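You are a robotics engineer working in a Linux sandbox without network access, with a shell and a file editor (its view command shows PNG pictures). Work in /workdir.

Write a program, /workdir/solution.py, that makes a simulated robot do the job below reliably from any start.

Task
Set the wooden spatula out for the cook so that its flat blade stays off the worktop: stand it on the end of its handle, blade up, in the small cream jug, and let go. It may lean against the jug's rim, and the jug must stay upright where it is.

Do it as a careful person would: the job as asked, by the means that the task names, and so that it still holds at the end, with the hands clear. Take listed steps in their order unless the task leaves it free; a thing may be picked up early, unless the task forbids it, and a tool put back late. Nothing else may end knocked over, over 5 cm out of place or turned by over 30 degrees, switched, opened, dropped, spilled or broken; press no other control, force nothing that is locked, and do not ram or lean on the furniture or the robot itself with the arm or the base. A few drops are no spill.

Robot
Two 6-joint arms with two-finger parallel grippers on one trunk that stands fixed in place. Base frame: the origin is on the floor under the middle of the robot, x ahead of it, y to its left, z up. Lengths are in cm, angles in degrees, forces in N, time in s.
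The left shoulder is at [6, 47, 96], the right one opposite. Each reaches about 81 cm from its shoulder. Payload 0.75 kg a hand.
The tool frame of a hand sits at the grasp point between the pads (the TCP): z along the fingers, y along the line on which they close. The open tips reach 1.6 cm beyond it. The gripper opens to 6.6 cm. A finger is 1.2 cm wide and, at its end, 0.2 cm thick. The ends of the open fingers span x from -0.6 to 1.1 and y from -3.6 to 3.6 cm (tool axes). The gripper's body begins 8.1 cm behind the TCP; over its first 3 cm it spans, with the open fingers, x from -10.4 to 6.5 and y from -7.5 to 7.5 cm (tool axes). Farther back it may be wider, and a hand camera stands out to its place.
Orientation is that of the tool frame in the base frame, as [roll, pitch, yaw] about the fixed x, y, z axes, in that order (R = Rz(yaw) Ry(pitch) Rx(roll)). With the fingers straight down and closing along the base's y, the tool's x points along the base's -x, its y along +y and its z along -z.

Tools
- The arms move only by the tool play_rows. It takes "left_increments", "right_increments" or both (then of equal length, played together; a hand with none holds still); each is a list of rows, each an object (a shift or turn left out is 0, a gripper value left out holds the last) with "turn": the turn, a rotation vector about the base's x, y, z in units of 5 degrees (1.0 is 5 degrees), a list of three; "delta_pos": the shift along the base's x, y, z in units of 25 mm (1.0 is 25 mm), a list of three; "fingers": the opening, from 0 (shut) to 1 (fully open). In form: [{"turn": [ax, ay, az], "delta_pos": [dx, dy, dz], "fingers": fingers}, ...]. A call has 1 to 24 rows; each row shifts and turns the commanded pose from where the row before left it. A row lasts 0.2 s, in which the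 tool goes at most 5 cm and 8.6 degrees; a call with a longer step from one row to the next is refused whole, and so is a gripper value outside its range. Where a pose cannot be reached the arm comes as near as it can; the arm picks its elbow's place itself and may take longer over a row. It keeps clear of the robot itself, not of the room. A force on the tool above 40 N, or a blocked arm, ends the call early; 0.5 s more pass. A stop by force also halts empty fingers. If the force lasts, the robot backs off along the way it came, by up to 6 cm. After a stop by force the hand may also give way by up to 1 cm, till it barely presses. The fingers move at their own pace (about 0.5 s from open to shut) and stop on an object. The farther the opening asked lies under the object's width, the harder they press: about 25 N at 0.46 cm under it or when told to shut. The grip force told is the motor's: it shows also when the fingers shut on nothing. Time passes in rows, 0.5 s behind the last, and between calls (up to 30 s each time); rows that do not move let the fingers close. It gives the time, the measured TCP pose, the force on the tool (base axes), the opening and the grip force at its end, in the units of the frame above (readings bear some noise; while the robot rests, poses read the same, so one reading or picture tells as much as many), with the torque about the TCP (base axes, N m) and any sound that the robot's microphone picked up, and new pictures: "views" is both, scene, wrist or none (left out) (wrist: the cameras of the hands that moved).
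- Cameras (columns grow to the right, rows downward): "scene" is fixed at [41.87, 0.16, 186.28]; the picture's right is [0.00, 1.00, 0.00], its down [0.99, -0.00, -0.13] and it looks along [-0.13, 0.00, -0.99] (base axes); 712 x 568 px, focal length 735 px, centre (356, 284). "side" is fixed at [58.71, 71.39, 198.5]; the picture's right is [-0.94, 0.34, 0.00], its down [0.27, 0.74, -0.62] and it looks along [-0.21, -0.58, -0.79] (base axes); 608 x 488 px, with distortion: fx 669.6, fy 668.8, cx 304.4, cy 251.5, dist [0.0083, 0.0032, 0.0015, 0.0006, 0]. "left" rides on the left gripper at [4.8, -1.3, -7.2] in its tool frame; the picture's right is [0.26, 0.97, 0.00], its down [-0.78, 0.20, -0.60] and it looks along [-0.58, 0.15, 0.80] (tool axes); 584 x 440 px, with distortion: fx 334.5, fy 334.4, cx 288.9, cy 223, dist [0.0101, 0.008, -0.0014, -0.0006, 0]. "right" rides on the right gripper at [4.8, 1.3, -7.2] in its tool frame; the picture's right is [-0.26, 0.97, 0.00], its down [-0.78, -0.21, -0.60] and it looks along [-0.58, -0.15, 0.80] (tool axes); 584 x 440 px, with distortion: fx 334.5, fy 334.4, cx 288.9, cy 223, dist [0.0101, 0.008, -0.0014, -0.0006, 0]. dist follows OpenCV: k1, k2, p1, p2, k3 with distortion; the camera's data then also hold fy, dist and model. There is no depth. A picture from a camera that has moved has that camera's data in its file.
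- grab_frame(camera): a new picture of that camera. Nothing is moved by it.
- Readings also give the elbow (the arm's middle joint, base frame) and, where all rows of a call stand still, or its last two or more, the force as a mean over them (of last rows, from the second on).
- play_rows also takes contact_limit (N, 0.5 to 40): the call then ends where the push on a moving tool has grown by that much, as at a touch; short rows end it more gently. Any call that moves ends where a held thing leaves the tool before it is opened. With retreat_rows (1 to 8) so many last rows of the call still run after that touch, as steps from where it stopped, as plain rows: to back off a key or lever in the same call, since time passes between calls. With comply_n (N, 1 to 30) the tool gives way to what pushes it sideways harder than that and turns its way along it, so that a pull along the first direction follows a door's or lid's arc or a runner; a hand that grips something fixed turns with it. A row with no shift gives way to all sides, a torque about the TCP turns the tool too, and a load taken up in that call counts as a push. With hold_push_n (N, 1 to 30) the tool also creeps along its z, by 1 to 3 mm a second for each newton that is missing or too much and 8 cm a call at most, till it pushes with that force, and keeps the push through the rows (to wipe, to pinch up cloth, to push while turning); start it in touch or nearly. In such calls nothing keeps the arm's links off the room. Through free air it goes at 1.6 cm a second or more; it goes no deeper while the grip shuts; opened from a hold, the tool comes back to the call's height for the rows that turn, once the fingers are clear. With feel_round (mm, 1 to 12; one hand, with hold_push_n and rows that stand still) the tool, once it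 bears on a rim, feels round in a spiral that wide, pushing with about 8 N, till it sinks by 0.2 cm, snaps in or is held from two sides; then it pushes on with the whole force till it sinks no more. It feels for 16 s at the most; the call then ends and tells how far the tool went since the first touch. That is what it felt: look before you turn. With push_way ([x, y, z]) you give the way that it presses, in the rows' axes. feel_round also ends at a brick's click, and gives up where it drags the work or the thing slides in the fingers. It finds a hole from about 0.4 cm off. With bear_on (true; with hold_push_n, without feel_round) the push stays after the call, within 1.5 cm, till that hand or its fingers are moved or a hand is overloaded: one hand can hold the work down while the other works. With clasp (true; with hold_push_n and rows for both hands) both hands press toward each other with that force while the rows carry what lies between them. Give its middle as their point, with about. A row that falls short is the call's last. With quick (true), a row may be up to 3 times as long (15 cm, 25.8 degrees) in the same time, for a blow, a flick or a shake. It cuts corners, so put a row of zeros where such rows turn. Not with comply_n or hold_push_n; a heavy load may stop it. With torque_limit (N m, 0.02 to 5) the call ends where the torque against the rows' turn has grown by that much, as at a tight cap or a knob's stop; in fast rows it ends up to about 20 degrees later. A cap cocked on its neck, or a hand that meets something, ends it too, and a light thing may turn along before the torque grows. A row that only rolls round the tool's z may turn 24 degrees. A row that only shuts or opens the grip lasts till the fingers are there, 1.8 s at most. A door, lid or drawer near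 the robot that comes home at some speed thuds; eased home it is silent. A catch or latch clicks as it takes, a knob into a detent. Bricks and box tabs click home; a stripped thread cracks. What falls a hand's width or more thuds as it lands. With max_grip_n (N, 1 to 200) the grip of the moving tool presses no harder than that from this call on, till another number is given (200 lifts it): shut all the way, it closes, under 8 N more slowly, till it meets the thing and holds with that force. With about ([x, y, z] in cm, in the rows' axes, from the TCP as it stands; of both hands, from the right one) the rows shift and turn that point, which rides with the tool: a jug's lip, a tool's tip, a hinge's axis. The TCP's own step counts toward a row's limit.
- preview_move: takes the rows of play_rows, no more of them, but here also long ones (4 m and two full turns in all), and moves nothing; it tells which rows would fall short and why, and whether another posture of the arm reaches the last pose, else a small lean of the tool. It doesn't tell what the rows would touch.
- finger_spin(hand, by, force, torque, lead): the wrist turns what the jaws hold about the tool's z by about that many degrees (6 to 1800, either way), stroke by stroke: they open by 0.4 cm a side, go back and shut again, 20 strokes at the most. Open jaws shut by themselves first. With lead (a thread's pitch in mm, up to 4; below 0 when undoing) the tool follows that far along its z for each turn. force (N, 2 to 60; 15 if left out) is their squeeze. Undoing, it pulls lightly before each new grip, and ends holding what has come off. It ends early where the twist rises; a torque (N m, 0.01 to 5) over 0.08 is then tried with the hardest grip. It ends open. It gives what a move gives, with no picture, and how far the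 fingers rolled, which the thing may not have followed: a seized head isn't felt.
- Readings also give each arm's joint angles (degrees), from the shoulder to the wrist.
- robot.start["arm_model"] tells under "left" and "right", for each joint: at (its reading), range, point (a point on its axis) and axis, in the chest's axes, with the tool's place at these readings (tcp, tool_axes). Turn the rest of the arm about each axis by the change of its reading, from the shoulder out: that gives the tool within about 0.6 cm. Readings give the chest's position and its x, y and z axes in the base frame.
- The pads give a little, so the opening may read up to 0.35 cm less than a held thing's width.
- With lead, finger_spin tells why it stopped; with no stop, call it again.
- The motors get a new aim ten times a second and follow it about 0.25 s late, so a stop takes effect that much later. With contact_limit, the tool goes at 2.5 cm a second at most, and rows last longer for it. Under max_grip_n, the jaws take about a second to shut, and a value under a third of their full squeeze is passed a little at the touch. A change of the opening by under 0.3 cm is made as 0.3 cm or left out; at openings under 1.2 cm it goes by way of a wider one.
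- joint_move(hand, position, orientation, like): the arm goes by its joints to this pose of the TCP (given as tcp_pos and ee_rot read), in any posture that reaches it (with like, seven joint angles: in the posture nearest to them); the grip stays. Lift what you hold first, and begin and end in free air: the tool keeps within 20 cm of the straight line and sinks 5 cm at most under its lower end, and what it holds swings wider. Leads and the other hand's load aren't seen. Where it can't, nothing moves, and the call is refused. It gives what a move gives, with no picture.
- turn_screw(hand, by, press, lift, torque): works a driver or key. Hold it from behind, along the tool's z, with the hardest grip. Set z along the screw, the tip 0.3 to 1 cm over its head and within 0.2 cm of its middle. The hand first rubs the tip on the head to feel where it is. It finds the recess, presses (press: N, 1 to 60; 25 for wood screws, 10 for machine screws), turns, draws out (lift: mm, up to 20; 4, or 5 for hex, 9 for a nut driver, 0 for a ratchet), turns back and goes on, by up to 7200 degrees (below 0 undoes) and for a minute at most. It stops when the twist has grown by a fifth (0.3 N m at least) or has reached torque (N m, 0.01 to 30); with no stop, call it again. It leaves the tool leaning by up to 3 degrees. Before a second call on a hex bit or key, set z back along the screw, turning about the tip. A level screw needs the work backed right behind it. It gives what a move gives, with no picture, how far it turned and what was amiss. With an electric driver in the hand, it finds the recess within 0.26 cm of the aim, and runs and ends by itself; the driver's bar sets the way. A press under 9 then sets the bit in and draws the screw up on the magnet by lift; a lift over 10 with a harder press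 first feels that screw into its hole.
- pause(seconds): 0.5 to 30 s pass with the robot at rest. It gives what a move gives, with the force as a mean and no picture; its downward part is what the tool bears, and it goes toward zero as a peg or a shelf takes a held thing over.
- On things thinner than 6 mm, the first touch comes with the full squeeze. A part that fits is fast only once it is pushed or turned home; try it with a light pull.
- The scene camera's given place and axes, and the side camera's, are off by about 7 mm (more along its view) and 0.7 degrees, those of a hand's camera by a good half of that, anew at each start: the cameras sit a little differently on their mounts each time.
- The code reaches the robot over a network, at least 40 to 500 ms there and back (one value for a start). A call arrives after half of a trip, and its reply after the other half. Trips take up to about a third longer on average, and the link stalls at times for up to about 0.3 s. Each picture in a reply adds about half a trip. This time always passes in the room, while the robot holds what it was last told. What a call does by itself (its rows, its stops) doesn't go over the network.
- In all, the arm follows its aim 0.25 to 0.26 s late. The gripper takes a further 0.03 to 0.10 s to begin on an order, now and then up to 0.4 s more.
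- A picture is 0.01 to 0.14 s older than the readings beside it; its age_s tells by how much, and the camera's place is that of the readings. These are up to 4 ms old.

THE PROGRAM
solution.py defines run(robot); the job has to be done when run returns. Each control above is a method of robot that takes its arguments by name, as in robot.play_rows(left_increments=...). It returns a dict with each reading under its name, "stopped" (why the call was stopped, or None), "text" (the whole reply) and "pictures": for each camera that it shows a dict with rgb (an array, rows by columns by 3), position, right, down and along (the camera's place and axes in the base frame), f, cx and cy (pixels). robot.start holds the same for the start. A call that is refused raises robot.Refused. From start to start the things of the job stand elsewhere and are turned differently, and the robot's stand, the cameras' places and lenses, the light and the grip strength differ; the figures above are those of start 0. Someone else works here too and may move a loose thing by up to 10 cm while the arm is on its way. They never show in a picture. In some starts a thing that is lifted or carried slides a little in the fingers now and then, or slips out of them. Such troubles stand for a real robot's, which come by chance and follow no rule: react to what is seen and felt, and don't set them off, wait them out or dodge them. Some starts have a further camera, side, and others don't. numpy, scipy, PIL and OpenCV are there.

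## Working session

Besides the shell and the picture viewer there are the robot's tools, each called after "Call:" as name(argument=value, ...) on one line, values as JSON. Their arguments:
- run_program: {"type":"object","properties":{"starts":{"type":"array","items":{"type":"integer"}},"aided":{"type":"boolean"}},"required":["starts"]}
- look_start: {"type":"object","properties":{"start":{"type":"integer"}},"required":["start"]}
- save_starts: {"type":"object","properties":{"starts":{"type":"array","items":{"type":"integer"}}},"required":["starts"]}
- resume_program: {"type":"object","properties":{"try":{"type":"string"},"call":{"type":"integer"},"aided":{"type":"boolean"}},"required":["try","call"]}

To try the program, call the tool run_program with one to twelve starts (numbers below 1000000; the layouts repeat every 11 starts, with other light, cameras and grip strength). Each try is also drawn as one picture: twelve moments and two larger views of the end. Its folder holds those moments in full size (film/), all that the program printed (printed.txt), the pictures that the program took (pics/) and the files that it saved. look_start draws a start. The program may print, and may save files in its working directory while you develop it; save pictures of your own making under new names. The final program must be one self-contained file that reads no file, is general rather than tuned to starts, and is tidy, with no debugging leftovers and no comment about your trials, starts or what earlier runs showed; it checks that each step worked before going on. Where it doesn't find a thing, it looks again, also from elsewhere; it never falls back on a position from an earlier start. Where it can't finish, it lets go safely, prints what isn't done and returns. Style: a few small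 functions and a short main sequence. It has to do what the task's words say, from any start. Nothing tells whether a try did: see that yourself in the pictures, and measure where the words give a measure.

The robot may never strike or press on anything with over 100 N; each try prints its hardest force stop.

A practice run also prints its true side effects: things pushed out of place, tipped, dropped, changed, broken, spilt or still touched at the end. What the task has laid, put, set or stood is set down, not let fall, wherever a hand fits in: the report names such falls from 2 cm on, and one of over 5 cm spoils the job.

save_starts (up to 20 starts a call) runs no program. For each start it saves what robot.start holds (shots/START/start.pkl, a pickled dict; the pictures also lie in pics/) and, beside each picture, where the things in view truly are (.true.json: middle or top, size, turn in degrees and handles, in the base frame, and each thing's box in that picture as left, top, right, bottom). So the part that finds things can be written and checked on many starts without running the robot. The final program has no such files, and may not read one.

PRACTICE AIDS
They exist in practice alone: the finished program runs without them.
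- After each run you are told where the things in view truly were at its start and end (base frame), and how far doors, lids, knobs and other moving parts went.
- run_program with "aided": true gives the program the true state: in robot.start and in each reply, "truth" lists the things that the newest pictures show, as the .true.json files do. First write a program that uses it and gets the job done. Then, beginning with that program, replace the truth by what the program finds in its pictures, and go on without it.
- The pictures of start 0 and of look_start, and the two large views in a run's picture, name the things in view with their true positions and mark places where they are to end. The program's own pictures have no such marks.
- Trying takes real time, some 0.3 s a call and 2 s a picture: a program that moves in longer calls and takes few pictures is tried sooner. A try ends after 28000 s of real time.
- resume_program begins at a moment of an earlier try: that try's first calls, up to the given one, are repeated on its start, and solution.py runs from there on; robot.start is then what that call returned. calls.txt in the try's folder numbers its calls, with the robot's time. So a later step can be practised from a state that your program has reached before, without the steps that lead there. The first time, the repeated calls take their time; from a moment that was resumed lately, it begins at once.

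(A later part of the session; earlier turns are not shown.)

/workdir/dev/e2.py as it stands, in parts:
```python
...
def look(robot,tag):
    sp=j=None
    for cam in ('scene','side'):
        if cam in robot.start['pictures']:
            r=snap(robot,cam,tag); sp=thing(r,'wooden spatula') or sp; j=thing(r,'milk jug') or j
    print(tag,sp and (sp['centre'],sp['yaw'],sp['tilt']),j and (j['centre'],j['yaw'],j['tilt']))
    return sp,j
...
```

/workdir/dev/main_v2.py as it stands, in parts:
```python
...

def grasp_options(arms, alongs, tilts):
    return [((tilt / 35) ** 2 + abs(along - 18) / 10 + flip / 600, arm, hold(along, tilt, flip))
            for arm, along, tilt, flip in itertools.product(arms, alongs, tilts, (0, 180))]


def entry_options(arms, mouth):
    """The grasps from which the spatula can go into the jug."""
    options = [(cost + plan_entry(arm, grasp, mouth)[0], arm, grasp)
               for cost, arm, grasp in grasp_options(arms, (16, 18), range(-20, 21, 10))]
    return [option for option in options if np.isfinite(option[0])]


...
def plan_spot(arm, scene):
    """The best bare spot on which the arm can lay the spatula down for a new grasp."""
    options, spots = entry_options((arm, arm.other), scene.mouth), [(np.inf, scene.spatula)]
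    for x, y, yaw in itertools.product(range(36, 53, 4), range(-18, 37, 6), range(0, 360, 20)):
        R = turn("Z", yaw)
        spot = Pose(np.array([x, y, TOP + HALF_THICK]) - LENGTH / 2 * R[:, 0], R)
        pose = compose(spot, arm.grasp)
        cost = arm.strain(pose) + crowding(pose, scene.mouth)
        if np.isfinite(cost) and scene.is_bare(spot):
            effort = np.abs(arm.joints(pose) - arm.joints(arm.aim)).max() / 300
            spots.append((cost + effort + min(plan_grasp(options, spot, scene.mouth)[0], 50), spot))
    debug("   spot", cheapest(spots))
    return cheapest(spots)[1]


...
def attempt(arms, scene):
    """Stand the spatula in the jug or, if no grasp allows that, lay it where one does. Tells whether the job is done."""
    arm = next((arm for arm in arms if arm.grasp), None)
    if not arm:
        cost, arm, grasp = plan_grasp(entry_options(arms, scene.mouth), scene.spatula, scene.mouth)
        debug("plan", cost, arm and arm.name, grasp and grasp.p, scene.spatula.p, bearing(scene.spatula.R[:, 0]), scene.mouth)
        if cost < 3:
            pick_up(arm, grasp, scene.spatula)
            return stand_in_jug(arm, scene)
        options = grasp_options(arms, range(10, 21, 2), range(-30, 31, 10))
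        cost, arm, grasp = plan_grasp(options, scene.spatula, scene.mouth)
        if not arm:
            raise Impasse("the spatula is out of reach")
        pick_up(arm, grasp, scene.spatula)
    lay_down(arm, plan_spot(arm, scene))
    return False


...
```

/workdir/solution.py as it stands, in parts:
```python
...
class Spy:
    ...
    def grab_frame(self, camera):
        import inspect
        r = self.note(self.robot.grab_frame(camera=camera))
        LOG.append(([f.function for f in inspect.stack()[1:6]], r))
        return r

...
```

```bash
cd /workdir && cp dev/main.py dev/main_v3.py && cat > dev/final.py <<'EOF'
"""Stand the wooden spatula, handle down, in the cream jug.

One hand picks the spatula up and turns it upright over the jug. The other hand's camera sights the handle's end
against the jug's mouth from two sides, so that the errors of the arms and cameras cancel.
Lengths are in cm, angles in degrees. The spatula's frame lies at the end of its handle, x toward the blade.
"""
import contextlib
from collections import namedtuple
from itertools import combinations, product

import cv2
import numpy as np
from numpy.linalg import norm
from scipy.spatial.transform import Rotation

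UP = np.array([0.0, 0.0, 1.0])
TOP = 92.3                          # the worktop
RIM = TOP + 10.0                    # the jug's rim
DEPTH = 9.2                         # from the rim to the jug's floor
LENGTH, HALF_THICK = 29.7, 0.55     # the spatula
TRAVEL_Z = RIM + 6.0                # above the things on the worktop, with room for the arm's sag
HOVERS = 8, 4, 5.5, 3.5, 5, 4, 6    # heights of the handle's end over the rim, each with another background
BANKS = -16, 0, 16                  # sideways leans of the grasping hand, for room beside the jug and for reach
LOOKOUTS = (15, 125, 40, 45), (5, 150, 35, 40), (35, 165, 45, 36)   # y looked at, azimuth, elevation, distance
ATTEMPTS = 20

# The fingertips, then the corners of the gripper's body, in the tool's frame.
HAND = np.array([[0, 3.6, 1.6], [0, -3.6, 1.6], [6.5, 0, -7], [6.5, 0, -11], [-10.4, 0, -8.1], [-10.4, 0, -12],
                 [2, 7.5, -8.1], [2, -7.5, -8.1], [-2, 7.5, -8.1], [-2, -7.5, -8.1], [4, 0, -20], [-4, 0, -20]])
SPATULA_CORNERS = np.array([[0, 0, 0], [LENGTH, 3, 0], [LENGTH, -3, 0]])

Pose = namedtuple("Pose", "p R")


class Setback(Exception):
    """A step did not work: the job begins again with a new look."""


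class Impasse(Exception):
    """Nothing is left to try."""


# ---------------------------------------------------------------- geometry

def turn(axes, *degrees):
    return Rotation.from_euler(axes, np.squeeze(degrees), degrees=True).as_matrix()


def spin(vector):
    return Rotation.from_rotvec(vector, degrees=True).as_matrix()


def twist(R):
    return Rotation.from_matrix(R).as_rotvec(degrees=True)


def unit(v):
    return v / norm(v)


def bearing(v):
    return np.degrees(np.arctan2(v[1], v[0]))


def apart(a, b):
    """Distance as seen from above."""
    return norm((a - b)[..., :2], axis=-1)


def place(pose, points):
    return pose.p + points @ pose.R.T


def compose(a, b):
    return Pose(place(a, b.p), a.R @ b.R)


def inverse(a):
    return Pose(-a.R.T @ a.p, a.R.T)


def best(scored):
    return max(scored, key=lambda item: item[0])


def cheapest(options):
    return min(options, key=lambda option: option[0])


def rings(sections):
    """A body's cross sections, from (place along its x axis, half width, half thickness)."""
    angle = np.linspace(0, 2 * np.pi, 24, endpoint=False)
    return np.array([np.c_[np.full(24, x), w * np.cos(angle), t * np.sin(angle)] for x, w, t in sections])


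SPATULA = rings([(0, .1, .1), (.25, .6, .35), (.8, .92, .5), (2, .97, .55), (3, .85, .55), (3.8, .64, .55),
                 (22.3, .55, .5), (23, 1, .35), (24.6, 2.55, .25), (25.4, 2.85, .2), (29.3, 2.85, .15),
                 (LENGTH, 1, .1)])
JUG = rings([(height - 10, r, r) for height, r in
             [(.15, 2.95), (1, 3.2), (2.2, 3.62), (3.5, 3.75), (5, 3.57), (6.5, 3.23), (8, 3), (9, 3), (9.8, 3.1)]])
UPRIGHT = turn("Y", -90)


# ---------------------------------------------------------------- seeing

class Picture:
    """A camera's picture as a wood tone (yellowness) and a brightness, both relative to its dark, neutral parts."""

    def __init__(self, robot, name):
        self.camera = robot.grab_frame(camera=name)["pictures"][name]
        self.eye = self.camera["position"]
        rgb = self.camera["rgb"].astype(np.float32)
        level = rgb.sum(2)
        low, high = np.percentile(level, [15, 55])
        _, green, blue = np.moveaxis(rgb / (rgb[(level >= low) & (level <= high)].mean(0) + 1e-3), -1, 0)
        self.wood, self.light = 1.5 * (green - blue) / (green + blue + 1), np.log(green + 0.5) / 4

    def sample(self, tone, points):
        """The tone where a grid of points shows, NaN outside the picture."""
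        c = self.camera
        seen = (points - self.eye) @ np.array([c["right"], c["down"], c["along"]]).T
        x, y = np.moveaxis(seen[..., :2] / np.maximum(seen[..., 2:], 1e-3), -1, 0).clip(-3, 3)
        k1, k2, p1, p2, _ = c.get("dist", np.zeros(5))
        r = x * x + y * y
        gain = 1 + k1 * r + k2 * r * r
        u = c["cx"] + c["f"] * (x * gain + 2 * p1 * x * y + p2 * (r + 2 * x * x))
        v = c["cy"] + c.get("fy", c["f"]) * (y * gain + 2 * p2 * x * y + p1 * (r + 2 * y * y))
        return cv2.remap(tone, u.astype(np.float32), v.astype(np.float32), cv2.INTER_LINEAR, borderValue=np.nan)

    def facing(self, point):
        """The plane through a point that faces the camera."""
        normal = unit(self.eye - point)
        across = unit(np.cross(UP, normal))
        return Pose(point, np.c_[across, np.cross(normal, across), normal])

    def match(self, tone, body, poses, plane, reach, cell):
        """Slide the body's outline, in each pose, over the plane. Gives the best fit (0 to 1) and its pose."""
        eye = place(inverse(plane), self.eye)
        bodies = np.array([place(compose(inverse(plane), pose), body) for pose in poses])
        outlines = (eye + (bodies - eye) * eye[2] / (eye[2] - bodies[..., 2:]))[..., :2] / cell
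        size, steps = int(np.abs(outlines).max()) + 5, np.round(np.ones(2) * reach / cell).astype(int)
        u, v = np.meshgrid(*[np.arange(-n, n + 1) * cell for n in steps + size])
        edges = slopes(self.sample(tone, place(plane, np.dstack([u, v, 0 * u]))))
        edges /= cv2.dilate(norm(edges, axis=2), np.ones((5, 5)))[..., None] + 0.015
        fits = []
        for pose, outline in zip(poses, outlines):
            _, fit, _, at = cv2.minMaxLoc(cv2.matchTemplate(edges, stencil(outline, size), cv2.TM_CCORR))
            fits.append((fit, Pose(pose.p + plane.R[:, :2] @ (at - steps) * cell, pose.R)))
        return best(fits)


def slopes(image):
    return np.nan_to_num(np.dstack(np.gradient(cv2.GaussianBlur(image, (0, 0), 1.0))))


def stencil(outline, size):
    """The edges that a light body with these projected cross sections shows."""
    fine = np.zeros((6 * size + 3, 6 * size + 3), np.float32)
    for pair in zip(outline, outline[1:]):
        hull = cv2.convexHull(np.round((np.concatenate(pair) + size) * 3 + 1).astype(np.int32))
        cv2.fillConvexPoly(fine, hull, 1.0)
    slope = slopes(cv2.resize(fine, (2 * size + 1, 2 * size + 1), interpolation=cv2.INTER_AREA))
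    return slope * 0.32 / np.sum(slope ** 2)


def find_spatula(picture, around, reach, yaws):
    """The fit and the pose of the spatula as it lies on the worktop."""
    body, middle = SPATULA - [LENGTH / 2, 0, 0], np.r_[around[:2], TOP + HALF_THICK]
    for cell in (0.35, 0.2):
        poses = [Pose(middle, turn("Z", yaw)) for yaw in yaws]
        fit, (middle, R) = picture.match(picture.wood, body, poses, Pose(middle, np.eye(3)), reach, cell)
        reach, yaws = 1.5, bearing(R[:, 0]) + np.arange(-3, 3.1, 0.75)
    return fit, Pose(middle - LENGTH / 2 * R[:, 0], R)


def find_jug(picture, around):
    """The fit and the middle of the mouth of a jug that stands on the worktop near a place."""
    mouth = np.r_[around[:2], RIM]
    for reach, cell in ((8, 0.3), (2, 0.2)):
        plane = Pose(mouth, np.eye(3))
        fit, (mouth, _) = picture.match(picture.light, JUG, [Pose(mouth, UPRIGHT)], plane, reach, cell)
    return fit, mouth


def sight_jug(picture, expected):
    """The jug's mouth as a hand's camera sees it, placed by its direction and size."""
    fits = []
    for first_reach in (4, 13):
        mouth = expected
        for reach, depth, cell in ((first_reach, first_reach * 0.7, 0.25), (2, 4.5, 0.15), (1, 1.5, 0.1)):
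            plane = picture.facing(mouth)
            poses = [Pose(mouth + d * plane.R[:, 2], UPRIGHT) for d in np.linspace(-depth, depth, 7)]
            fit, (mouth, _) = picture.match(picture.light, JUG, poses, plane, reach, cell)
        fits.append((fit - first_reach / 200, mouth))
    fit, mouth = best(fits)
    if fit < 0.3:
        raise Setback("the jug is not in sight")
    return mouth


def find_handle(picture, start, way, reach, length):
    """Follow a bar of wood that passes within reach of `start` and runs roughly that way.

    Gives a score that grows with the length seen, the bar's end and its direction. Depth is not measured."""
    normal, cell, flank, blur = unit(picture.eye - start), 0.1, 17, 0.5
    side = reach + flank * cell
    u, v = np.meshgrid(np.arange(-side, side, cell), np.arange(0, length, cell))
    bars = []
    for angle in range(-45, 46):
        along = spin(angle * normal) @ way
        points = start + u[..., None] * unit(np.cross(along, normal)) + v[..., None] * along
        tone = cv2.blur(np.nan_to_num(picture.sample(picture.wood, points)), (11, 1))
        ridge = tone[:, flank:-flank] - np.maximum(tone[:, :-2 * flank], tone[:, 2 * flank:])
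        score = np.cumsum(np.tanh(ridge / 0.1) - 0.4, axis=0) * cell
        row, column = np.unravel_index(score.argmax(), score.shape)
        bars.append((score.max(), points[row, column + flank] - blur * along, along))
    return best(bars)


def agreed(sightings):
    """The place on which the cameras agree best, or None. A sighting is (camera, fit, points)."""
    groups = []
    for _, _, here in sightings:
        near = sorted((s for s in sightings if apart(s[2], here).max() < 6), key=lambda s: s[1])
        _, fits, points = zip(*{s[0]: s for s in near}.values())
        weights = np.maximum(np.array(fits) - 0.25, 1e-6)
        groups.append((weights.sum(), np.average(points, axis=0, weights=weights)))
    support, points = best(groups)
    return points if support > 0.4 else None


# ---------------------------------------------------------------- moving

class Arm:
    """One arm. `aim` is the commanded pose of its tool, `pose` the measured one, and `grasp` the tool's pose in the
    frame of the spatula while it holds that. A posture is: waist, upper arm's pitch, elbow, three wrist angles."""

    WRIST_ZERO = turn("Y", 90)
    LOW, HIGH, SPARE = np.array([[-135, -155, 8, -175, 7, -175], [135, -7, 168, 175, 126, 175], [5, 5, 18, 5, 5, 5]])

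    def __init__(self, robot, name, other=None):
        self.robot, self.name, self.grasp = robot, name, None
        model = robot.start["arm_model"][name]
        shoulder, elbow, wrist = np.array(model["point"])[[1, 3, 5]]
        self.shoulder = shoulder + robot.start["chest position"]
        self.side = np.sign(self.shoulder[1])
        self.upper, self.fore, self.hand = norm(elbow - shoulder), norm(wrist - elbow), norm(model["tcp"] - wrist)
        self.read(robot.start)
        self.aim = self.pose
        camera = robot.start["pictures"][name]
        self.eye, self.gaze = place(inverse(self.pose), camera["position"]), self.pose.R.T @ camera["along"]
        self.other = other or Arm(robot, "right", self)

    def read(self, reply):
        self.pose = Pose(np.array(reply[self.name + "_tcp_pos"]), turn("xyz", *reply[self.name + "_ee_rot"]))
        self.gap = reply[self.name + "_finger_gap"]

    def posture(self, pose):
        wrist, upper, fore = pose.p - self.hand * pose.R[:, 2] - self.shoulder, self.upper, self.fore
        elbow = np.arccos(np.clip((wrist @ wrist - upper ** 2 - fore ** 2) / (2 * upper * fore), -1, 1))
        pitch = -np.arcsin(unit(wrist)[2]) - np.arctan2(fore * np.sin(elbow), upper + fore * np.cos(elbow))
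        q = np.r_[bearing(wrist), np.degrees([pitch, elbow])]
        in_forearm = turn("ZY", q[0], q[1] + q[2]).T @ pose.R @ self.WRIST_ZERO.T
        return np.r_[q, Rotation.from_matrix(in_forearm).as_euler("XYX", degrees=True)]

    def pose_at(self, q):
        upper, fore = turn("ZY", q[0], q[1]), turn("ZY", q[0], q[1] + q[2])
        R = fore @ turn("XYX", *q[3:]) @ self.WRIST_ZERO
        return Pose(self.shoulder + self.upper * upper[:, 0] + self.fore * fore[:, 0] + self.hand * R[:, 2], R)

    def room(self, pose):
        """How far each joint is from its limits and from straight postures."""
        q = self.posture(pose)
        return np.minimum(q - self.LOW, self.HIGH - q)

    def strain(self, pose):
        """0 for an easy pose, more as the joints' room shrinks, infinite where none is to spare for corrections."""
        room = self.room(pose) - self.SPARE
        return np.inf if room.min() <= 0 else np.sum(np.clip(1 - room / 22, 0, 1) ** 2)

    def looking_at(self, target, azimuth, elevation, distance):
        """The pose in which this hand's camera sees the target from that side."""
        ray = -turn("ZY", azimuth, -elevation)[:, 0]
        R = Rotation.align_vectors([ray, UP], [self.gaze, [-1, 0, 0]], weights=[np.inf, 1])[0].as_matrix()
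        return Pose(target - distance * ray - R @ self.eye, R)

    def spatula(self, tool=None):
        """The held spatula's pose, by the readings or with the tool in another pose."""
        return compose(tool or self.pose, inverse(self.grasp))

    def play(self, rows):
        """Tells whether the rows ran to their end. In a nearly straight arm, friction alone can read as a force and
        stop them; any other stop is a setback."""
        try:
            reply = self.robot.play_rows(**{self.name + "_increments": rows})
        except self.robot.Refused as refusal:
            raise Impasse(refusal)
        for arm in (self, self.other):
            arm.read(reply)
        if reply["stopped"]:
            self.aim = self.pose
        for arm in (self, self.other):
            if arm.grasp and arm.gap < 0.4:
                arm.grasp = None
                raise Setback("the spatula slipped out of the fingers")
        if reply["stopped"] and self.posture(self.pose)[2] > 55:
            raise Setback(reply["stopped"])
        return not reply["stopped"]

    def grip(self, *openings):
        rows = [{"fingers": opening} for opening in openings] + [{}]
        if not (self.play(rows) or self.play(rows[-2:])):
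            raise Setback("the fingers are held up")

    def follow(self, poses):
        rows = [{"delta_pos": ((b.p - a.p) / 2.5).tolist(), "turn": (twist(b.R @ a.R.T) / 5).tolist()}
                for a, b in zip([self.aim] + poses, poses)]
        self.aim = poses[-1]
        return self.play(rows)

    def path(self, postures, pace):
        """The tool's poses, one for each row, on the way through the postures."""
        poses = [self.aim]
        for a, b in zip([self.posture(self.aim)] + postures, postures):
            for q in np.linspace(a, b, int(np.abs(b - a).max() * 2) + 2):
                pose, last = self.pose_at(q), poses[-1]
                if max(norm(pose.p - last.p) / 2.5, norm(twist(pose.R @ last.R.T)) / 5) > pace:
                    poses.append(pose)
        return poses[1:] + [self.pose_at(postures[-1])]

    def swing(self, postures, pace=1):
        """Go through the postures; after a stop, go on from the nearest one."""
        for _ in range(6):
            poses = self.path(postures, pace)
            if all(self.follow(poses[first:first + 24]) for first in range(0, len(poses), 24)):
                return
            postures = postures[np.abs(postures - self.posture(self.pose)).max(1).argmin():]
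        raise Setback("the arm is held up")

    def shift(self, by):
        self.swing([self.posture(Pose(self.aim.p + by * part, self.aim.R)) for part in np.linspace(0.1, 1, 10)], 0.4)

    def cleared(self, q, height, mouth=None):
        """The posture, raised until hand and load are above that height and folded until they are off the jug."""
        points = np.r_[HAND, place(inverse(self.grasp), SPATULA_CORNERS)] if self.grasp else HAND
        while q[1] > -150:
            now = place(self.pose_at(q), points)
            if now[:, 2].min() < height:
                q = q + [0, -0.25, 0, 0, 0, 0]
            elif mouth is not None and apart(now, mouth).min() < 16:
                q = q + [0, -0.5, 0.5, 0, 0, 0]
            else:
                break
        return q

    def travel(self, goal, height=0, around=None):
        """Go over the things on the worktop (and around a jug) to the goal, or to that height above it.

        The move ends downward, because the soft shoulder lags more when it rises."""
        q = self.cleared(self.posture(goal), height)
        way = [self.cleared(w, TRAVEL_Z, around) for w in np.linspace(self.posture(self.aim), q, 16)]
        way[-1][1] = min(way[-1][1], q[1] - 7)
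        self.swing([self.cleared(self.posture(self.aim), TRAVEL_Z)])
        self.swing(way + [q])

    def look_from(self, views, mouth):
        """This hand's pictures from each of the views, the nearest first."""
        pictures = []
        for view in sorted(views, key=lambda view: norm(view.p - self.aim.p)):
            if norm(view.p - self.aim.p) > 0.1:
                self.travel(view, around=mouth)
            pictures.append(Picture(self.robot, self.name))
        return pictures

    def sink(self, goal):
        """Lower the hand by the shoulder alone until it is held up, then ease off. Gives its height over the goal."""
        before = np.inf
        while self.pose.p[2] - self.aim.p[2] < 1.4 or before - self.pose.p[2] > 0.15:
            if self.aim.p[2] < goal.p[2] - 4:
                raise Setback("the hand touches nothing where it should")
            before = self.pose.p[2]
            self.swing([self.posture(self.aim) + [0, 0.6, 0, 0, 0, 0]])
        self.swing([self.posture(self.aim) - [0, 1, 0, 0, 0, 0]])
        return self.pose.p[2] - goal.p[2]


class Scene:
    """Where the spatula last lay and where the jug's mouth is, with the pictures that showed them."""

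    def __init__(self):
        self.spatula, self.mouth, self.pictures = None, None, []

    def stand_back(self, arms, lookout=LOOKOUTS[0]):
        y, azimuth, elevation, distance = lookout
        for arm in arms:
            view = arm.looking_at(np.array([45, arm.side * y, TOP]), arm.side * azimuth, elevation, distance)
            arm.travel(view, around=None if arm.grasp else self.mouth)

    def survey(self, robot, arms):
        """Find the jug, and the spatula unless it is held, with all cameras and from one lookout after another."""
        spatulas, jugs, self.pictures = [], [], []
        held = any(arm.grasp for arm in arms)
        for lookout in LOOKOUTS:
            self.stand_back(arms, lookout)
            for name in robot.start["pictures"]:
                self.pictures.append(picture := Picture(robot, name))
                source = (name, lookout) if name in ("left", "right") else name
                fit, spatula = find_spatula(picture, (48, 5), (24, 48), range(0, 360, 4))
                spatulas.append((source, fit, place(spatula, np.array([[0, 0, 0], [LENGTH, 0, 0]]))))
                jugs += [(source, *find_jug(picture, tile)) for tile in product((32, 46, 60), range(-42, 43, 14))]
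            ends, mouth = agreed(spatulas), agreed(jugs)
            if mouth is not None and (held or ends is not None):
                self.mouth = mouth
                if not held:
                    self.spatula = Pose(ends[0], turn("Z", bearing(ends[1] - ends[0])))
                return
        raise Impasse("the %s is not in sight" % ("jug" if mouth is None else "spatula"))

    def is_bare(self, spot):
        """Whether a spot is clear of the jug and showed nothing but dark worktop or the spatula itself."""
        points = place(spot, np.dstack(np.meshgrid(np.arange(-1, LENGTH + 2), np.arange(-4, 5), 0)))
        itself = (np.abs(place(inverse(self.spatula), points) - [LENGTH / 2, 0, 0]) < [19, 7, 1]).all(-1)
        light = np.array([picture.sample(picture.light, points) for picture in self.pictures])
        dark = (light < 0.22).sum(0) > (light >= 0.22).sum(0)
        return apart(points, self.mouth).min() > 10 and (dark | itself).all()


# ---------------------------------------------------------------- planning

def hold(along, tilt, bank, flip):
    """The tool's pose in the spatula's frame: fingertips on the worktop, tilted toward the blade, banked sideways."""
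    R = turn("XYZ", bank, 180 + tilt, flip)
    return Pose(np.array([along, 0, 0]) - (1.6 - HALF_THICK) * R[:, 2], R)


def standing(mouth, heading, lean):
    """The spatula's pose on the jug's floor, leaning back against that heading."""
    R = turn("ZY", heading, -90 - lean)
    return Pose(mouth - DEPTH * UP - (R[:, 0] - UP) * DEPTH / 3, R)


def crowding(pose, mouth):
    """0 where the gripper's body is well clear of jug and worktop, infinite where it may touch."""
    points = place(pose, HAND[2:])
    room = min(np.maximum(apart(points, mouth) - 8, points[:, 2] - RIM).min(), points[:, 2].min() - TOP - 2)
    return np.inf if room < 0.5 else np.clip(1 - room / 4, 0, 1) ** 2


def plan_entry(arm, grasp, mouth):
    """The easiest heading and lean in which to stand the spatula in the jug. The lean lets it settle on the rim."""
    options = []
    for swerve, lean in product(range(-60, 61, 10), (-8, 8)):
        stance = bearing(mouth - arm.shoulder) + swerve, lean
        pose = compose(standing(mouth, *stance), grasp)
        effort = np.abs(arm.posture(pose)[[3, 5]]).sum() / 1000 + abs(swerve) / 200
        in_the_way = max(0, swerve * arm.side) / 30
        options.append((arm.strain(pose) + crowding(pose, mouth) + effort + in_the_way, stance))
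    return cheapest(options)


def grasp_options(arms, alongs, tilts, banks):
    return [((tilt / 35) ** 2 + abs(bank) / 20 + abs(along - 18) / 10 + flip / 600, arm, hold(along, tilt, bank, flip))
            for arm, along, tilt, bank, flip in product(arms, alongs, tilts, banks, (0, 180))]


def entry_options(arms, mouth, banks):
    """The grasps from which the spatula can go into the jug."""
    options = [(cost + plan_entry(arm, grasp, mouth)[0], arm, grasp)
               for cost, arm, grasp in grasp_options(arms, (16, 18), range(-20, 21, 10), banks)]
    return [option for option in options if np.isfinite(option[0])]


def plan_grasp(options, spatula, mouth):
    """The easiest of the options for a spatula that lies there; its cost is infinite if none reaches it."""
    poses = [compose(spatula, grasp) for _, _, grasp in options]
    return cheapest([(np.inf, None, None)] + [(cost + arm.strain(pose) + crowding(pose, mouth), arm, grasp)
                                              for (cost, arm, grasp), pose in zip(options, poses)])


def plan_spot(arm, scene):
    """The best bare spot on which the arm can lay the spatula down for a new grasp, else the one where it lay."""
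    options, spots = entry_options((arm, arm.other), scene.mouth, [0]), [(np.inf, scene.spatula)]
    for x, y, yaw in product(range(36, 53, 4), range(-18, 37, 6), range(0, 360, 20)):
        R = turn("Z", yaw)
        spot = Pose(np.array([x, y, TOP + HALF_THICK]) - LENGTH / 2 * R[:, 0], R)
        pose = compose(spot, arm.grasp)
        cost = arm.strain(pose) + crowding(pose, scene.mouth)
        if np.isfinite(cost) and scene.is_bare(spot):
            effort = np.abs(arm.posture(pose) - arm.posture(arm.aim)).max() / 300
            spots.append((cost + effort + min(plan_grasp(options, spot, scene.mouth)[0], 50), spot))
    return cheapest(spots)[1]


def plan_views(helper, holding, mouth):
    """Two poses from which the free hand sees the jug from different sides, clear of the holding hand."""
    sides = {}
    for azimuth, elevation, distance in product(range(0, 360, 10), (20, 28, 36), (37, 43, 50)):
        pose = helper.looking_at(mouth + 3 * UP, azimuth, elevation, distance)
        room = norm(place(pose, HAND)[:, None] - place(holding, HAND), axis=2).min()
        cost = helper.strain(pose) + max(0, 3 - room / 5) ** 2 + distance / 40 - elevation / 60
        if room > 9 and cost < sides.get(azimuth, (np.inf,))[0]:
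            sides[azimuth] = cost, pose
    pairs = [(sides[a][0] + sides[b][0] + 4 * np.cos(np.radians(a - b)) ** 2, (sides[a][1], sides[b][1]))
             for a, b in combinations(sides, 2) if abs(np.sin(np.radians(a - b))) > 0.45]
    if not pairs:
        raise Setback("the free hand cannot see the jug from two sides")
    return cheapest(pairs)[1]


# ---------------------------------------------------------------- the job

def pick_up(arm, grasp, spatula):
    """Close in on the handle by the hand's own camera, feel for the worktop and shut the fingers."""
    goal = compose(spatula, grasp)
    arm.grip(1)
    arm.travel(goal, TOP + 9)
    for height in (3, 1.5):
        middle, yaws = place(spatula, np.array([LENGTH / 2, 0, 0])), bearing(spatula.R[:, 0]) + np.arange(-45, 46, 3)
        fit, spatula = find_spatula(Picture(arm.robot, arm.name), middle, 13, yaws)
        before, goal = goal, compose(spatula, grasp)
        moved = apart(goal.p, before.p) > 1.5 + height or norm(twist(goal.R @ before.R.T)) > 12
        if fit < 0.15 or moved or arm.room(goal).min() < 0:
            raise Setback("the spatula is not where it was seen")
        arm.swing([arm.cleared(arm.posture(goal), TOP + height)])
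    for opening in (0.6, 0.27):
        arm.grip(opening)
        arm.sink(goal)
    arm.grip(0)
    if not 0.6 < arm.gap < 1.5:
        arm.grip(0.6)
        raise Setback("the fingers did not shut on the handle")
    arm.grasp = grasp


def lay_down(arm, spot):
    goal = compose(spot, arm.grasp)
    arm.travel(goal, TOP + 3)
    if arm.sink(goal) > 2.5:
        raise Setback("the spatula does not reach the worktop")
    arm.grasp = None
    arm.grip(0.3, 0.6)


def sight(arm, views, scene):
    """Measure the held spatula against the jug from two sides; correct the grasp and the jug's place by it.

    Gives how far the two views disagree."""
    held, across, gaps, normals = arm.spatula(), [], [], []
    pinch = place(held, np.array([arm.grasp.p[0], 0, 0]))
    for picture in arm.other.look_from(views, scene.mouth):
        score, end, way = find_handle(picture, pinch - 3 * held.R[:, 0], -held.R[:, 0], 7, 24)
        if score < 2.5:
            raise Setback("the spatula's handle is not in sight")
        ray = unit(end - picture.eye)
        across.append(np.eye(3) - np.outer(ray, ray))
        gaps.append(across[-1] @ (end - sight_jug(picture, scene.mouth)))
        normals.append(unit(np.cross(ray, way)))
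    offset = np.linalg.solve(sum(across), sum(gaps))
    misfit = norm(np.array(across) @ offset - gaps)
    if misfit < 2.5:
        axis = unit(np.linalg.solve(np.transpose(normals) @ normals + 0.02 * np.eye(3), held.R[:, 0]))
        R = Rotation.align_vectors([axis], [held.R[:, 0]])[0].as_matrix() @ held.R
        end = pinch - axis * (pinch[2] - RIM - offset[2]) / axis[2]
        arm.grasp, scene.mouth = compose(inverse(Pose(end, R)), arm.pose), end - offset
    return misfit


def off_course(arm, goal):
    """How far the handle's end would miss its place in the jug if the shoulder alone lowered it now."""
    q = arm.posture(arm.pose)
    for _ in range(3):
        q[1] += np.degrees((arm.spatula(arm.pose_at(q)).p - goal.p)[2] / apart(goal.p, arm.shoulder))
    return norm(arm.spatula(arm.pose_at(q)).p - goal.p)


def line_up(arm, scene):
    """Bring the handle's end over the jug's mouth, until a sighting confirms it. Gives the goal and the views."""
    plan_anew = True
    for height in HOVERS:
        if plan_anew:
            cost, stance = plan_entry(arm, arm.grasp, scene.mouth)
            if np.isinf(cost):
                raise Setback("this grasp does not reach into the jug")
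            goal = standing(scene.mouth, *stance)
            views = plan_views(arm.other, compose(goal, arm.grasp), scene.mouth)
        arm.travel(compose(goal, arm.grasp), RIM + height)
        misfit = sight(arm, views, scene)
        goal = standing(scene.mouth, *stance)
        miss = off_course(arm, goal)
        if height < HOVERS[0] and misfit < 1 and miss < 0.9:
            return goal, views
        plan_anew = miss > 4 or np.isinf(arm.strain(compose(goal, arm.grasp)))
    raise Setback("the handle does not line up with the jug")


def stands_in_jug(helper, views, mouth):
    """Whether the handle rises out of the jug's mouth, as seen from both sides."""
    return all(find_handle(picture, sight_jug(picture, mouth), UP, 3, 8)[0] > 2
               for picture in helper.look_from(views, mouth))


def stand_in_jug(arm, scene):
    """Lower the held spatula into the jug, let go and draw the hand back. Tells whether it stands there."""
    for _ in range(3):
        goal, views = line_up(arm, scene)
        if arm.sink(compose(goal, arm.grasp)) < 2 and stands_in_jug(arm.other, views, scene.mouth):
            arm.grasp = None
            arm.grip(*np.linspace(0.25, 1, 10))
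            arm.shift(-20 * unit(arm.aim.R[:, 2] * [1, 1, 0]) + 3 * UP)
            return stands_in_jug(arm.other, views, scene.mouth)
    raise Setback("the spatula does not go into the jug")


def attempt(arms, scene):
    """Stand the spatula in the jug or, if no grasp allows that, lay it where one does. Tells whether it stands."""
    arm = next((arm for arm in arms if arm.grasp), None)
    if not arm:
        cost, arm, grasp = plan_grasp(entry_options(arms, scene.mouth, BANKS), scene.spatula, scene.mouth)
        if cost < 3:
            pick_up(arm, grasp, scene.spatula)
            return stand_in_jug(arm, scene)
        options = grasp_options(arms, range(10, 21, 2), range(-30, 31, 10), BANKS)
        _, arm, grasp = plan_grasp(options, scene.spatula, scene.mouth)
        if not arm:
            raise Impasse("the spatula is out of reach")
        pick_up(arm, grasp, scene.spatula)
    lay_down(arm, plan_spot(arm, scene))
    return False


def give_up(arms, scene):
    with contextlib.suppress(Setback, Impasse):
        for arm in arms:
            if arm.grasp:
                lay_down(arm, plan_spot(arm, scene))
        scene.stand_back(arms)


def run(robot):
    left, scene = Arm(robot, "left"), Scene()
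    arms = left, left.other
    for _ in range(ATTEMPTS):
        try:
            scene.survey(robot, arms)
            if attempt(arms, scene):
                print("Done: the spatula stands in the jug.")
                return
        except Setback as setback:
            print("Setback:", setback)
        except Impasse as impasse:
            print("Giving up:", impasse)
            break
    give_up(arms, scene)
    print("Not done: the spatula does not stand in the jug.")
EOF
cp dev/final.py solution.py; awk 'length>120' solution.py; wc -l solution.py; python3 -m pyflakes solution.py 2>&1 | head
cat > dev/tany.py <<'EOF'
import sys,pickle,time,collections; sys.path[:0]=['/workdir']
from solution import *
class Rb: pass
rng=np.random.default_rng(1)
rb=Rb(); rb.start=pickle.load(open('shots/0/start.pkl','rb'))
l=Arm(rb,'left'); arms=l,l.other
relay=grasp_options(arms, range(10, 21, 2), range(-30, 31, 10),BANKS)
tot=collections.Counter()
for jp in product((33,41,49,56),(-28,-19,-10,-1,8)):
    mouth=np.r_[jp,RIM]; direct=entry_options(arms,mouth,BANKS)
    n=collections.Counter()
    while sum(n.values())<25:
        S=turn('Z',rng.uniform(0,360)); c=np.array([rng.uniform(35,55),rng.uniform(0,35),TOP+.55])
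        sp=Pose(c-14.85*S[:,0],S); pts=place(sp,SPATULA.reshape(-1,3))
        if pts[:,0].min()<29 or pts[:,0].max()>64 or apart(pts,mouth).min()<6: continue
        cost,arm,g=plan_grasp(direct,sp,mouth); kind='direct'
        if not cost<3: cost,arm,g=plan_grasp(relay,sp,mouth); kind='relay'
        else:
            stance=plan_entry(arm,g,mouth)[1]
            try: v=plan_views(arm.other,compose(standing(mouth,*stance),g),mouth)
            except Setback: kind='noview'
        if arm is None: kind='none'
        n[kind+'-'+(arm.name if arm else '')]+=1
    print(jp,dict(n),flush=True); tot+=n
print(tot)
EOF
time python3 dev/tany.py; ls runs/*/pics/000_side.png | wc -l; ls -d runs/*/pics | wc -l; ls shots/*/pics/*side.png | wc -l; ls -d shots/* | wc -l
```

```text
654 solution.py
python3.13: No module named pyflakes
(33, -28) {'direct-left': 23, 'relay-left': 2}
(33, -19) {'direct-left': 22, 'direct-right': 3}
(33, -10) {'direct-left': 22, 'relay-left': 3}
(33, -1) {'direct-left': 23, 'direct-right': 1, 'relay-left': 1}
(33, 8) {'direct-left': 20, 'relay-left': 2, 'relay-right': 2, 'direct-right': 1}
(41, -28) {'relay-left': 24, 'direct-right': 1}
(41, -19) {'direct-left': 22, 'relay-left': 2, 'direct-right': 1}
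(41, -10) {'direct-left': 25}
(41, -1) {'direct-left': 25}
(41, 8) {'direct-left': 21, 'relay-left': 1, 'direct-right': 1, 'relay-right': 2}
(49, -28) {'direct-right': 2, 'relay-left': 22, 'relay-right': 1}
(49, -19) {'direct-left': 19, 'relay-left': 3, 'direct-right': 3}
(49, -10) {'direct-left': 25}
(49, -1) {'direct-left': 24, 'direct-right': 1}
(49, 8) {'relay-left': 3, 'direct-left': 19, 'direct-right': 3}
(56, -28) {'relay-left': 24, 'noview-right': 1}
(56, -19) {'relay-left': 20, 'direct-right': 4, 'relay-right': 1}
(56, -10) {'direct-left': 22, 'direct-right': 3}
(56, -1) {'direct-left': 23, 'direct-right': 1, 'relay-right': 1}
(56, 8) {'direct-left': 23, 'direct-right': 1, 'relay-right': 1}
Counter({'direct-left': 358, 'relay-left': 107, 'direct-right': 26, 'relay-right': 8, 'noview-right': 1})
38
38
40
40
real	2m9.375s
user	2m9.242s
sys	0m0.156s
```

```bash
cd /workdir && python3 - <<'EOF'
s=open('dev/final.py').read()
s=s.replace("def grasp_options(arms, alongs, tilts, banks):","def grasp_options(arms, alongs, tilts):")
s=s.replace("product(arms, alongs, tilts, banks, (0, 180))","product(arms, alongs, tilts, BANKS, (0, 180))")
s=s.replace("def entry_options(arms, mouth, banks):","def entry_options(arms, mouth):")
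s=s.replace("range(-20, 21, 10), banks)]","range(-20, 21, 10))]")
s=s.replace("entry_options((arm, arm.other), scene.mouth, [0])","entry_options((arm, arm.other), scene.mouth)")
s=s.replace("entry_options(arms, scene.mouth, BANKS)","entry_options(arms, scene.mouth)")
s=s.replace("range(-30, 31, 10), BANKS)","range(-30, 31, 10))")
s=s.replace('''    """The best bare spot on which the arm can lay the spatula down for a new grasp, else the one where it lay."""
''','''    """A bare spot on which the arm can lay the spatula: best for a new grasp, else near the robot, else as it lay."""
''')
s=s.replace('''            spots.append((cost + effort + min(plan_grasp(options, spot, scene.mouth)[0], 50), spot))
''','''            new_grasp = min(plan_grasp(options, spot, scene.mouth)[0], 5 + np.hypot(x, y) / 5)
            spots.append((cost + effort + new_grasp, spot))
''')
open('dev/final.py','w').write(s)
EOF
cat > dev/trace.py <<'EOF'


# ---- development only: tracing wrappers
import pickle
np.set_printoptions(precision=2, suppress=True, linewidth=200)
LOG = []
TRUTH = {}


class Spy:
    def __init__(self, robot):
        self.robot, self.start, self.Refused = robot, robot.start, robot.Refused
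        LOG.append(('start', robot.start))

    def note(self, r):
        for t in r.get('truth', []):
            if 'centre' in t and t['name'] in ('wooden spatula', 'milk jug'):
                old = TRUTH.get(t['name'])
                if not old or np.abs(np.array(old['centre']) - t['centre']).max() > 0.25:
                    print('   TRUTH', t['name'], t['centre'], t['yaw'], t['tilt'])
                TRUTH[t['name']] = t
        return r

    def grab_frame(self, camera):
        import inspect
        r = self.note(self.robot.grab_frame(camera=camera))
        LOG.append(([f.function for f in inspect.stack()[1:6]], r))
        return r

    def play_rows(self, **kw):
        r = self.note(self.robot.play_rows(**kw))
        LOG.append(('play_rows', r))
        n = list(kw)[0].split('_')[0]
        print(f"      t={r['t']} {n[0]} p={r[n+'_tcp_pos']} gap={r[n+'_finger_gap']} F={r[n+'_wrist_force']} q={np.round(r[n+'_joint angles']).astype(int)[[0,1,3,4,5,6]]} {r['stopped'] or ''} ")
        return r


def brief(x):
    if isinstance(x, Pose):
        return f"Pose({x.p}, yaw {bearing(x.R[:, 0]):.0f}, z {x.R[:, 2]})"
    if isinstance(x, Arm):
        return x.name
    if isinstance(x, (tuple, list)):
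        return "(" + ", ".join(map(brief, x)) + ")"
    return f"{x:.2f}" if isinstance(x, (float, np.floating)) else str(x)


def traced(f, args=()):
    def g(*a):
        if args:
            print("  ", f.__name__, *[brief(a[i]) for i in args])
        r = f(*a)
        if r is not None:
            print("  ", f.__name__, "->", brief(r))
        return r
    return g


pick_up, lay_down = traced(pick_up, (0, 1, 2)), traced(lay_down, (0, 1))
sight, off_course, stands_in_jug, Arm.sink = map(traced, (sight, off_course, stands_in_jug, Arm.sink))
real_run = run


def run(robot):
    try:
        real_run(Spy(robot))
    finally:
        pickle.dump(LOG, open('log.pkl', 'wb'))
        print('.' * 1500)
EOF
cat > dev/inject_scramble.py <<'EOF'


_attempt, _run = attempt, run
RNG = np.random.default_rng()
DONE = []
def attempt(arms, scene):
    if DONE:
        return _attempt(arms, scene)
    _, arm, grasp = plan_grasp([o for o in grasp_options(arms, [16], [0]) if o[0] < 0.7], scene.spatula, scene.mouth)
    pick_up(arm, grasp, scene.spatula)
    for _ in range(5000):
        R = turn('Z', RNG.choice([RNG.uniform(-50, 35), RNG.uniform(130, 185)]))
        spot = Pose(np.array([RNG.uniform(40, 52), RNG.uniform(0, 35), TOP + HALF_THICK]) - LENGTH / 2 * R[:, 0], R)
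        pose = compose(spot, grasp)
        if arm.strain(pose) + crowding(pose, scene.mouth) < 1 and scene.is_bare(spot):
            break
    else:
        spot = scene.spatula
    lay_down(arm, spot)
    DONE.append(1)
    return False

def run(robot):
    robot.start['pictures'].pop('side', None)
    _run(robot)
EOF
awk 'length>120' dev/final.py; cat dev/final.py dev/trace.py dev/inject_scramble.py > solution.py; python3 -c "import solution"
```

```text
(no output)
```

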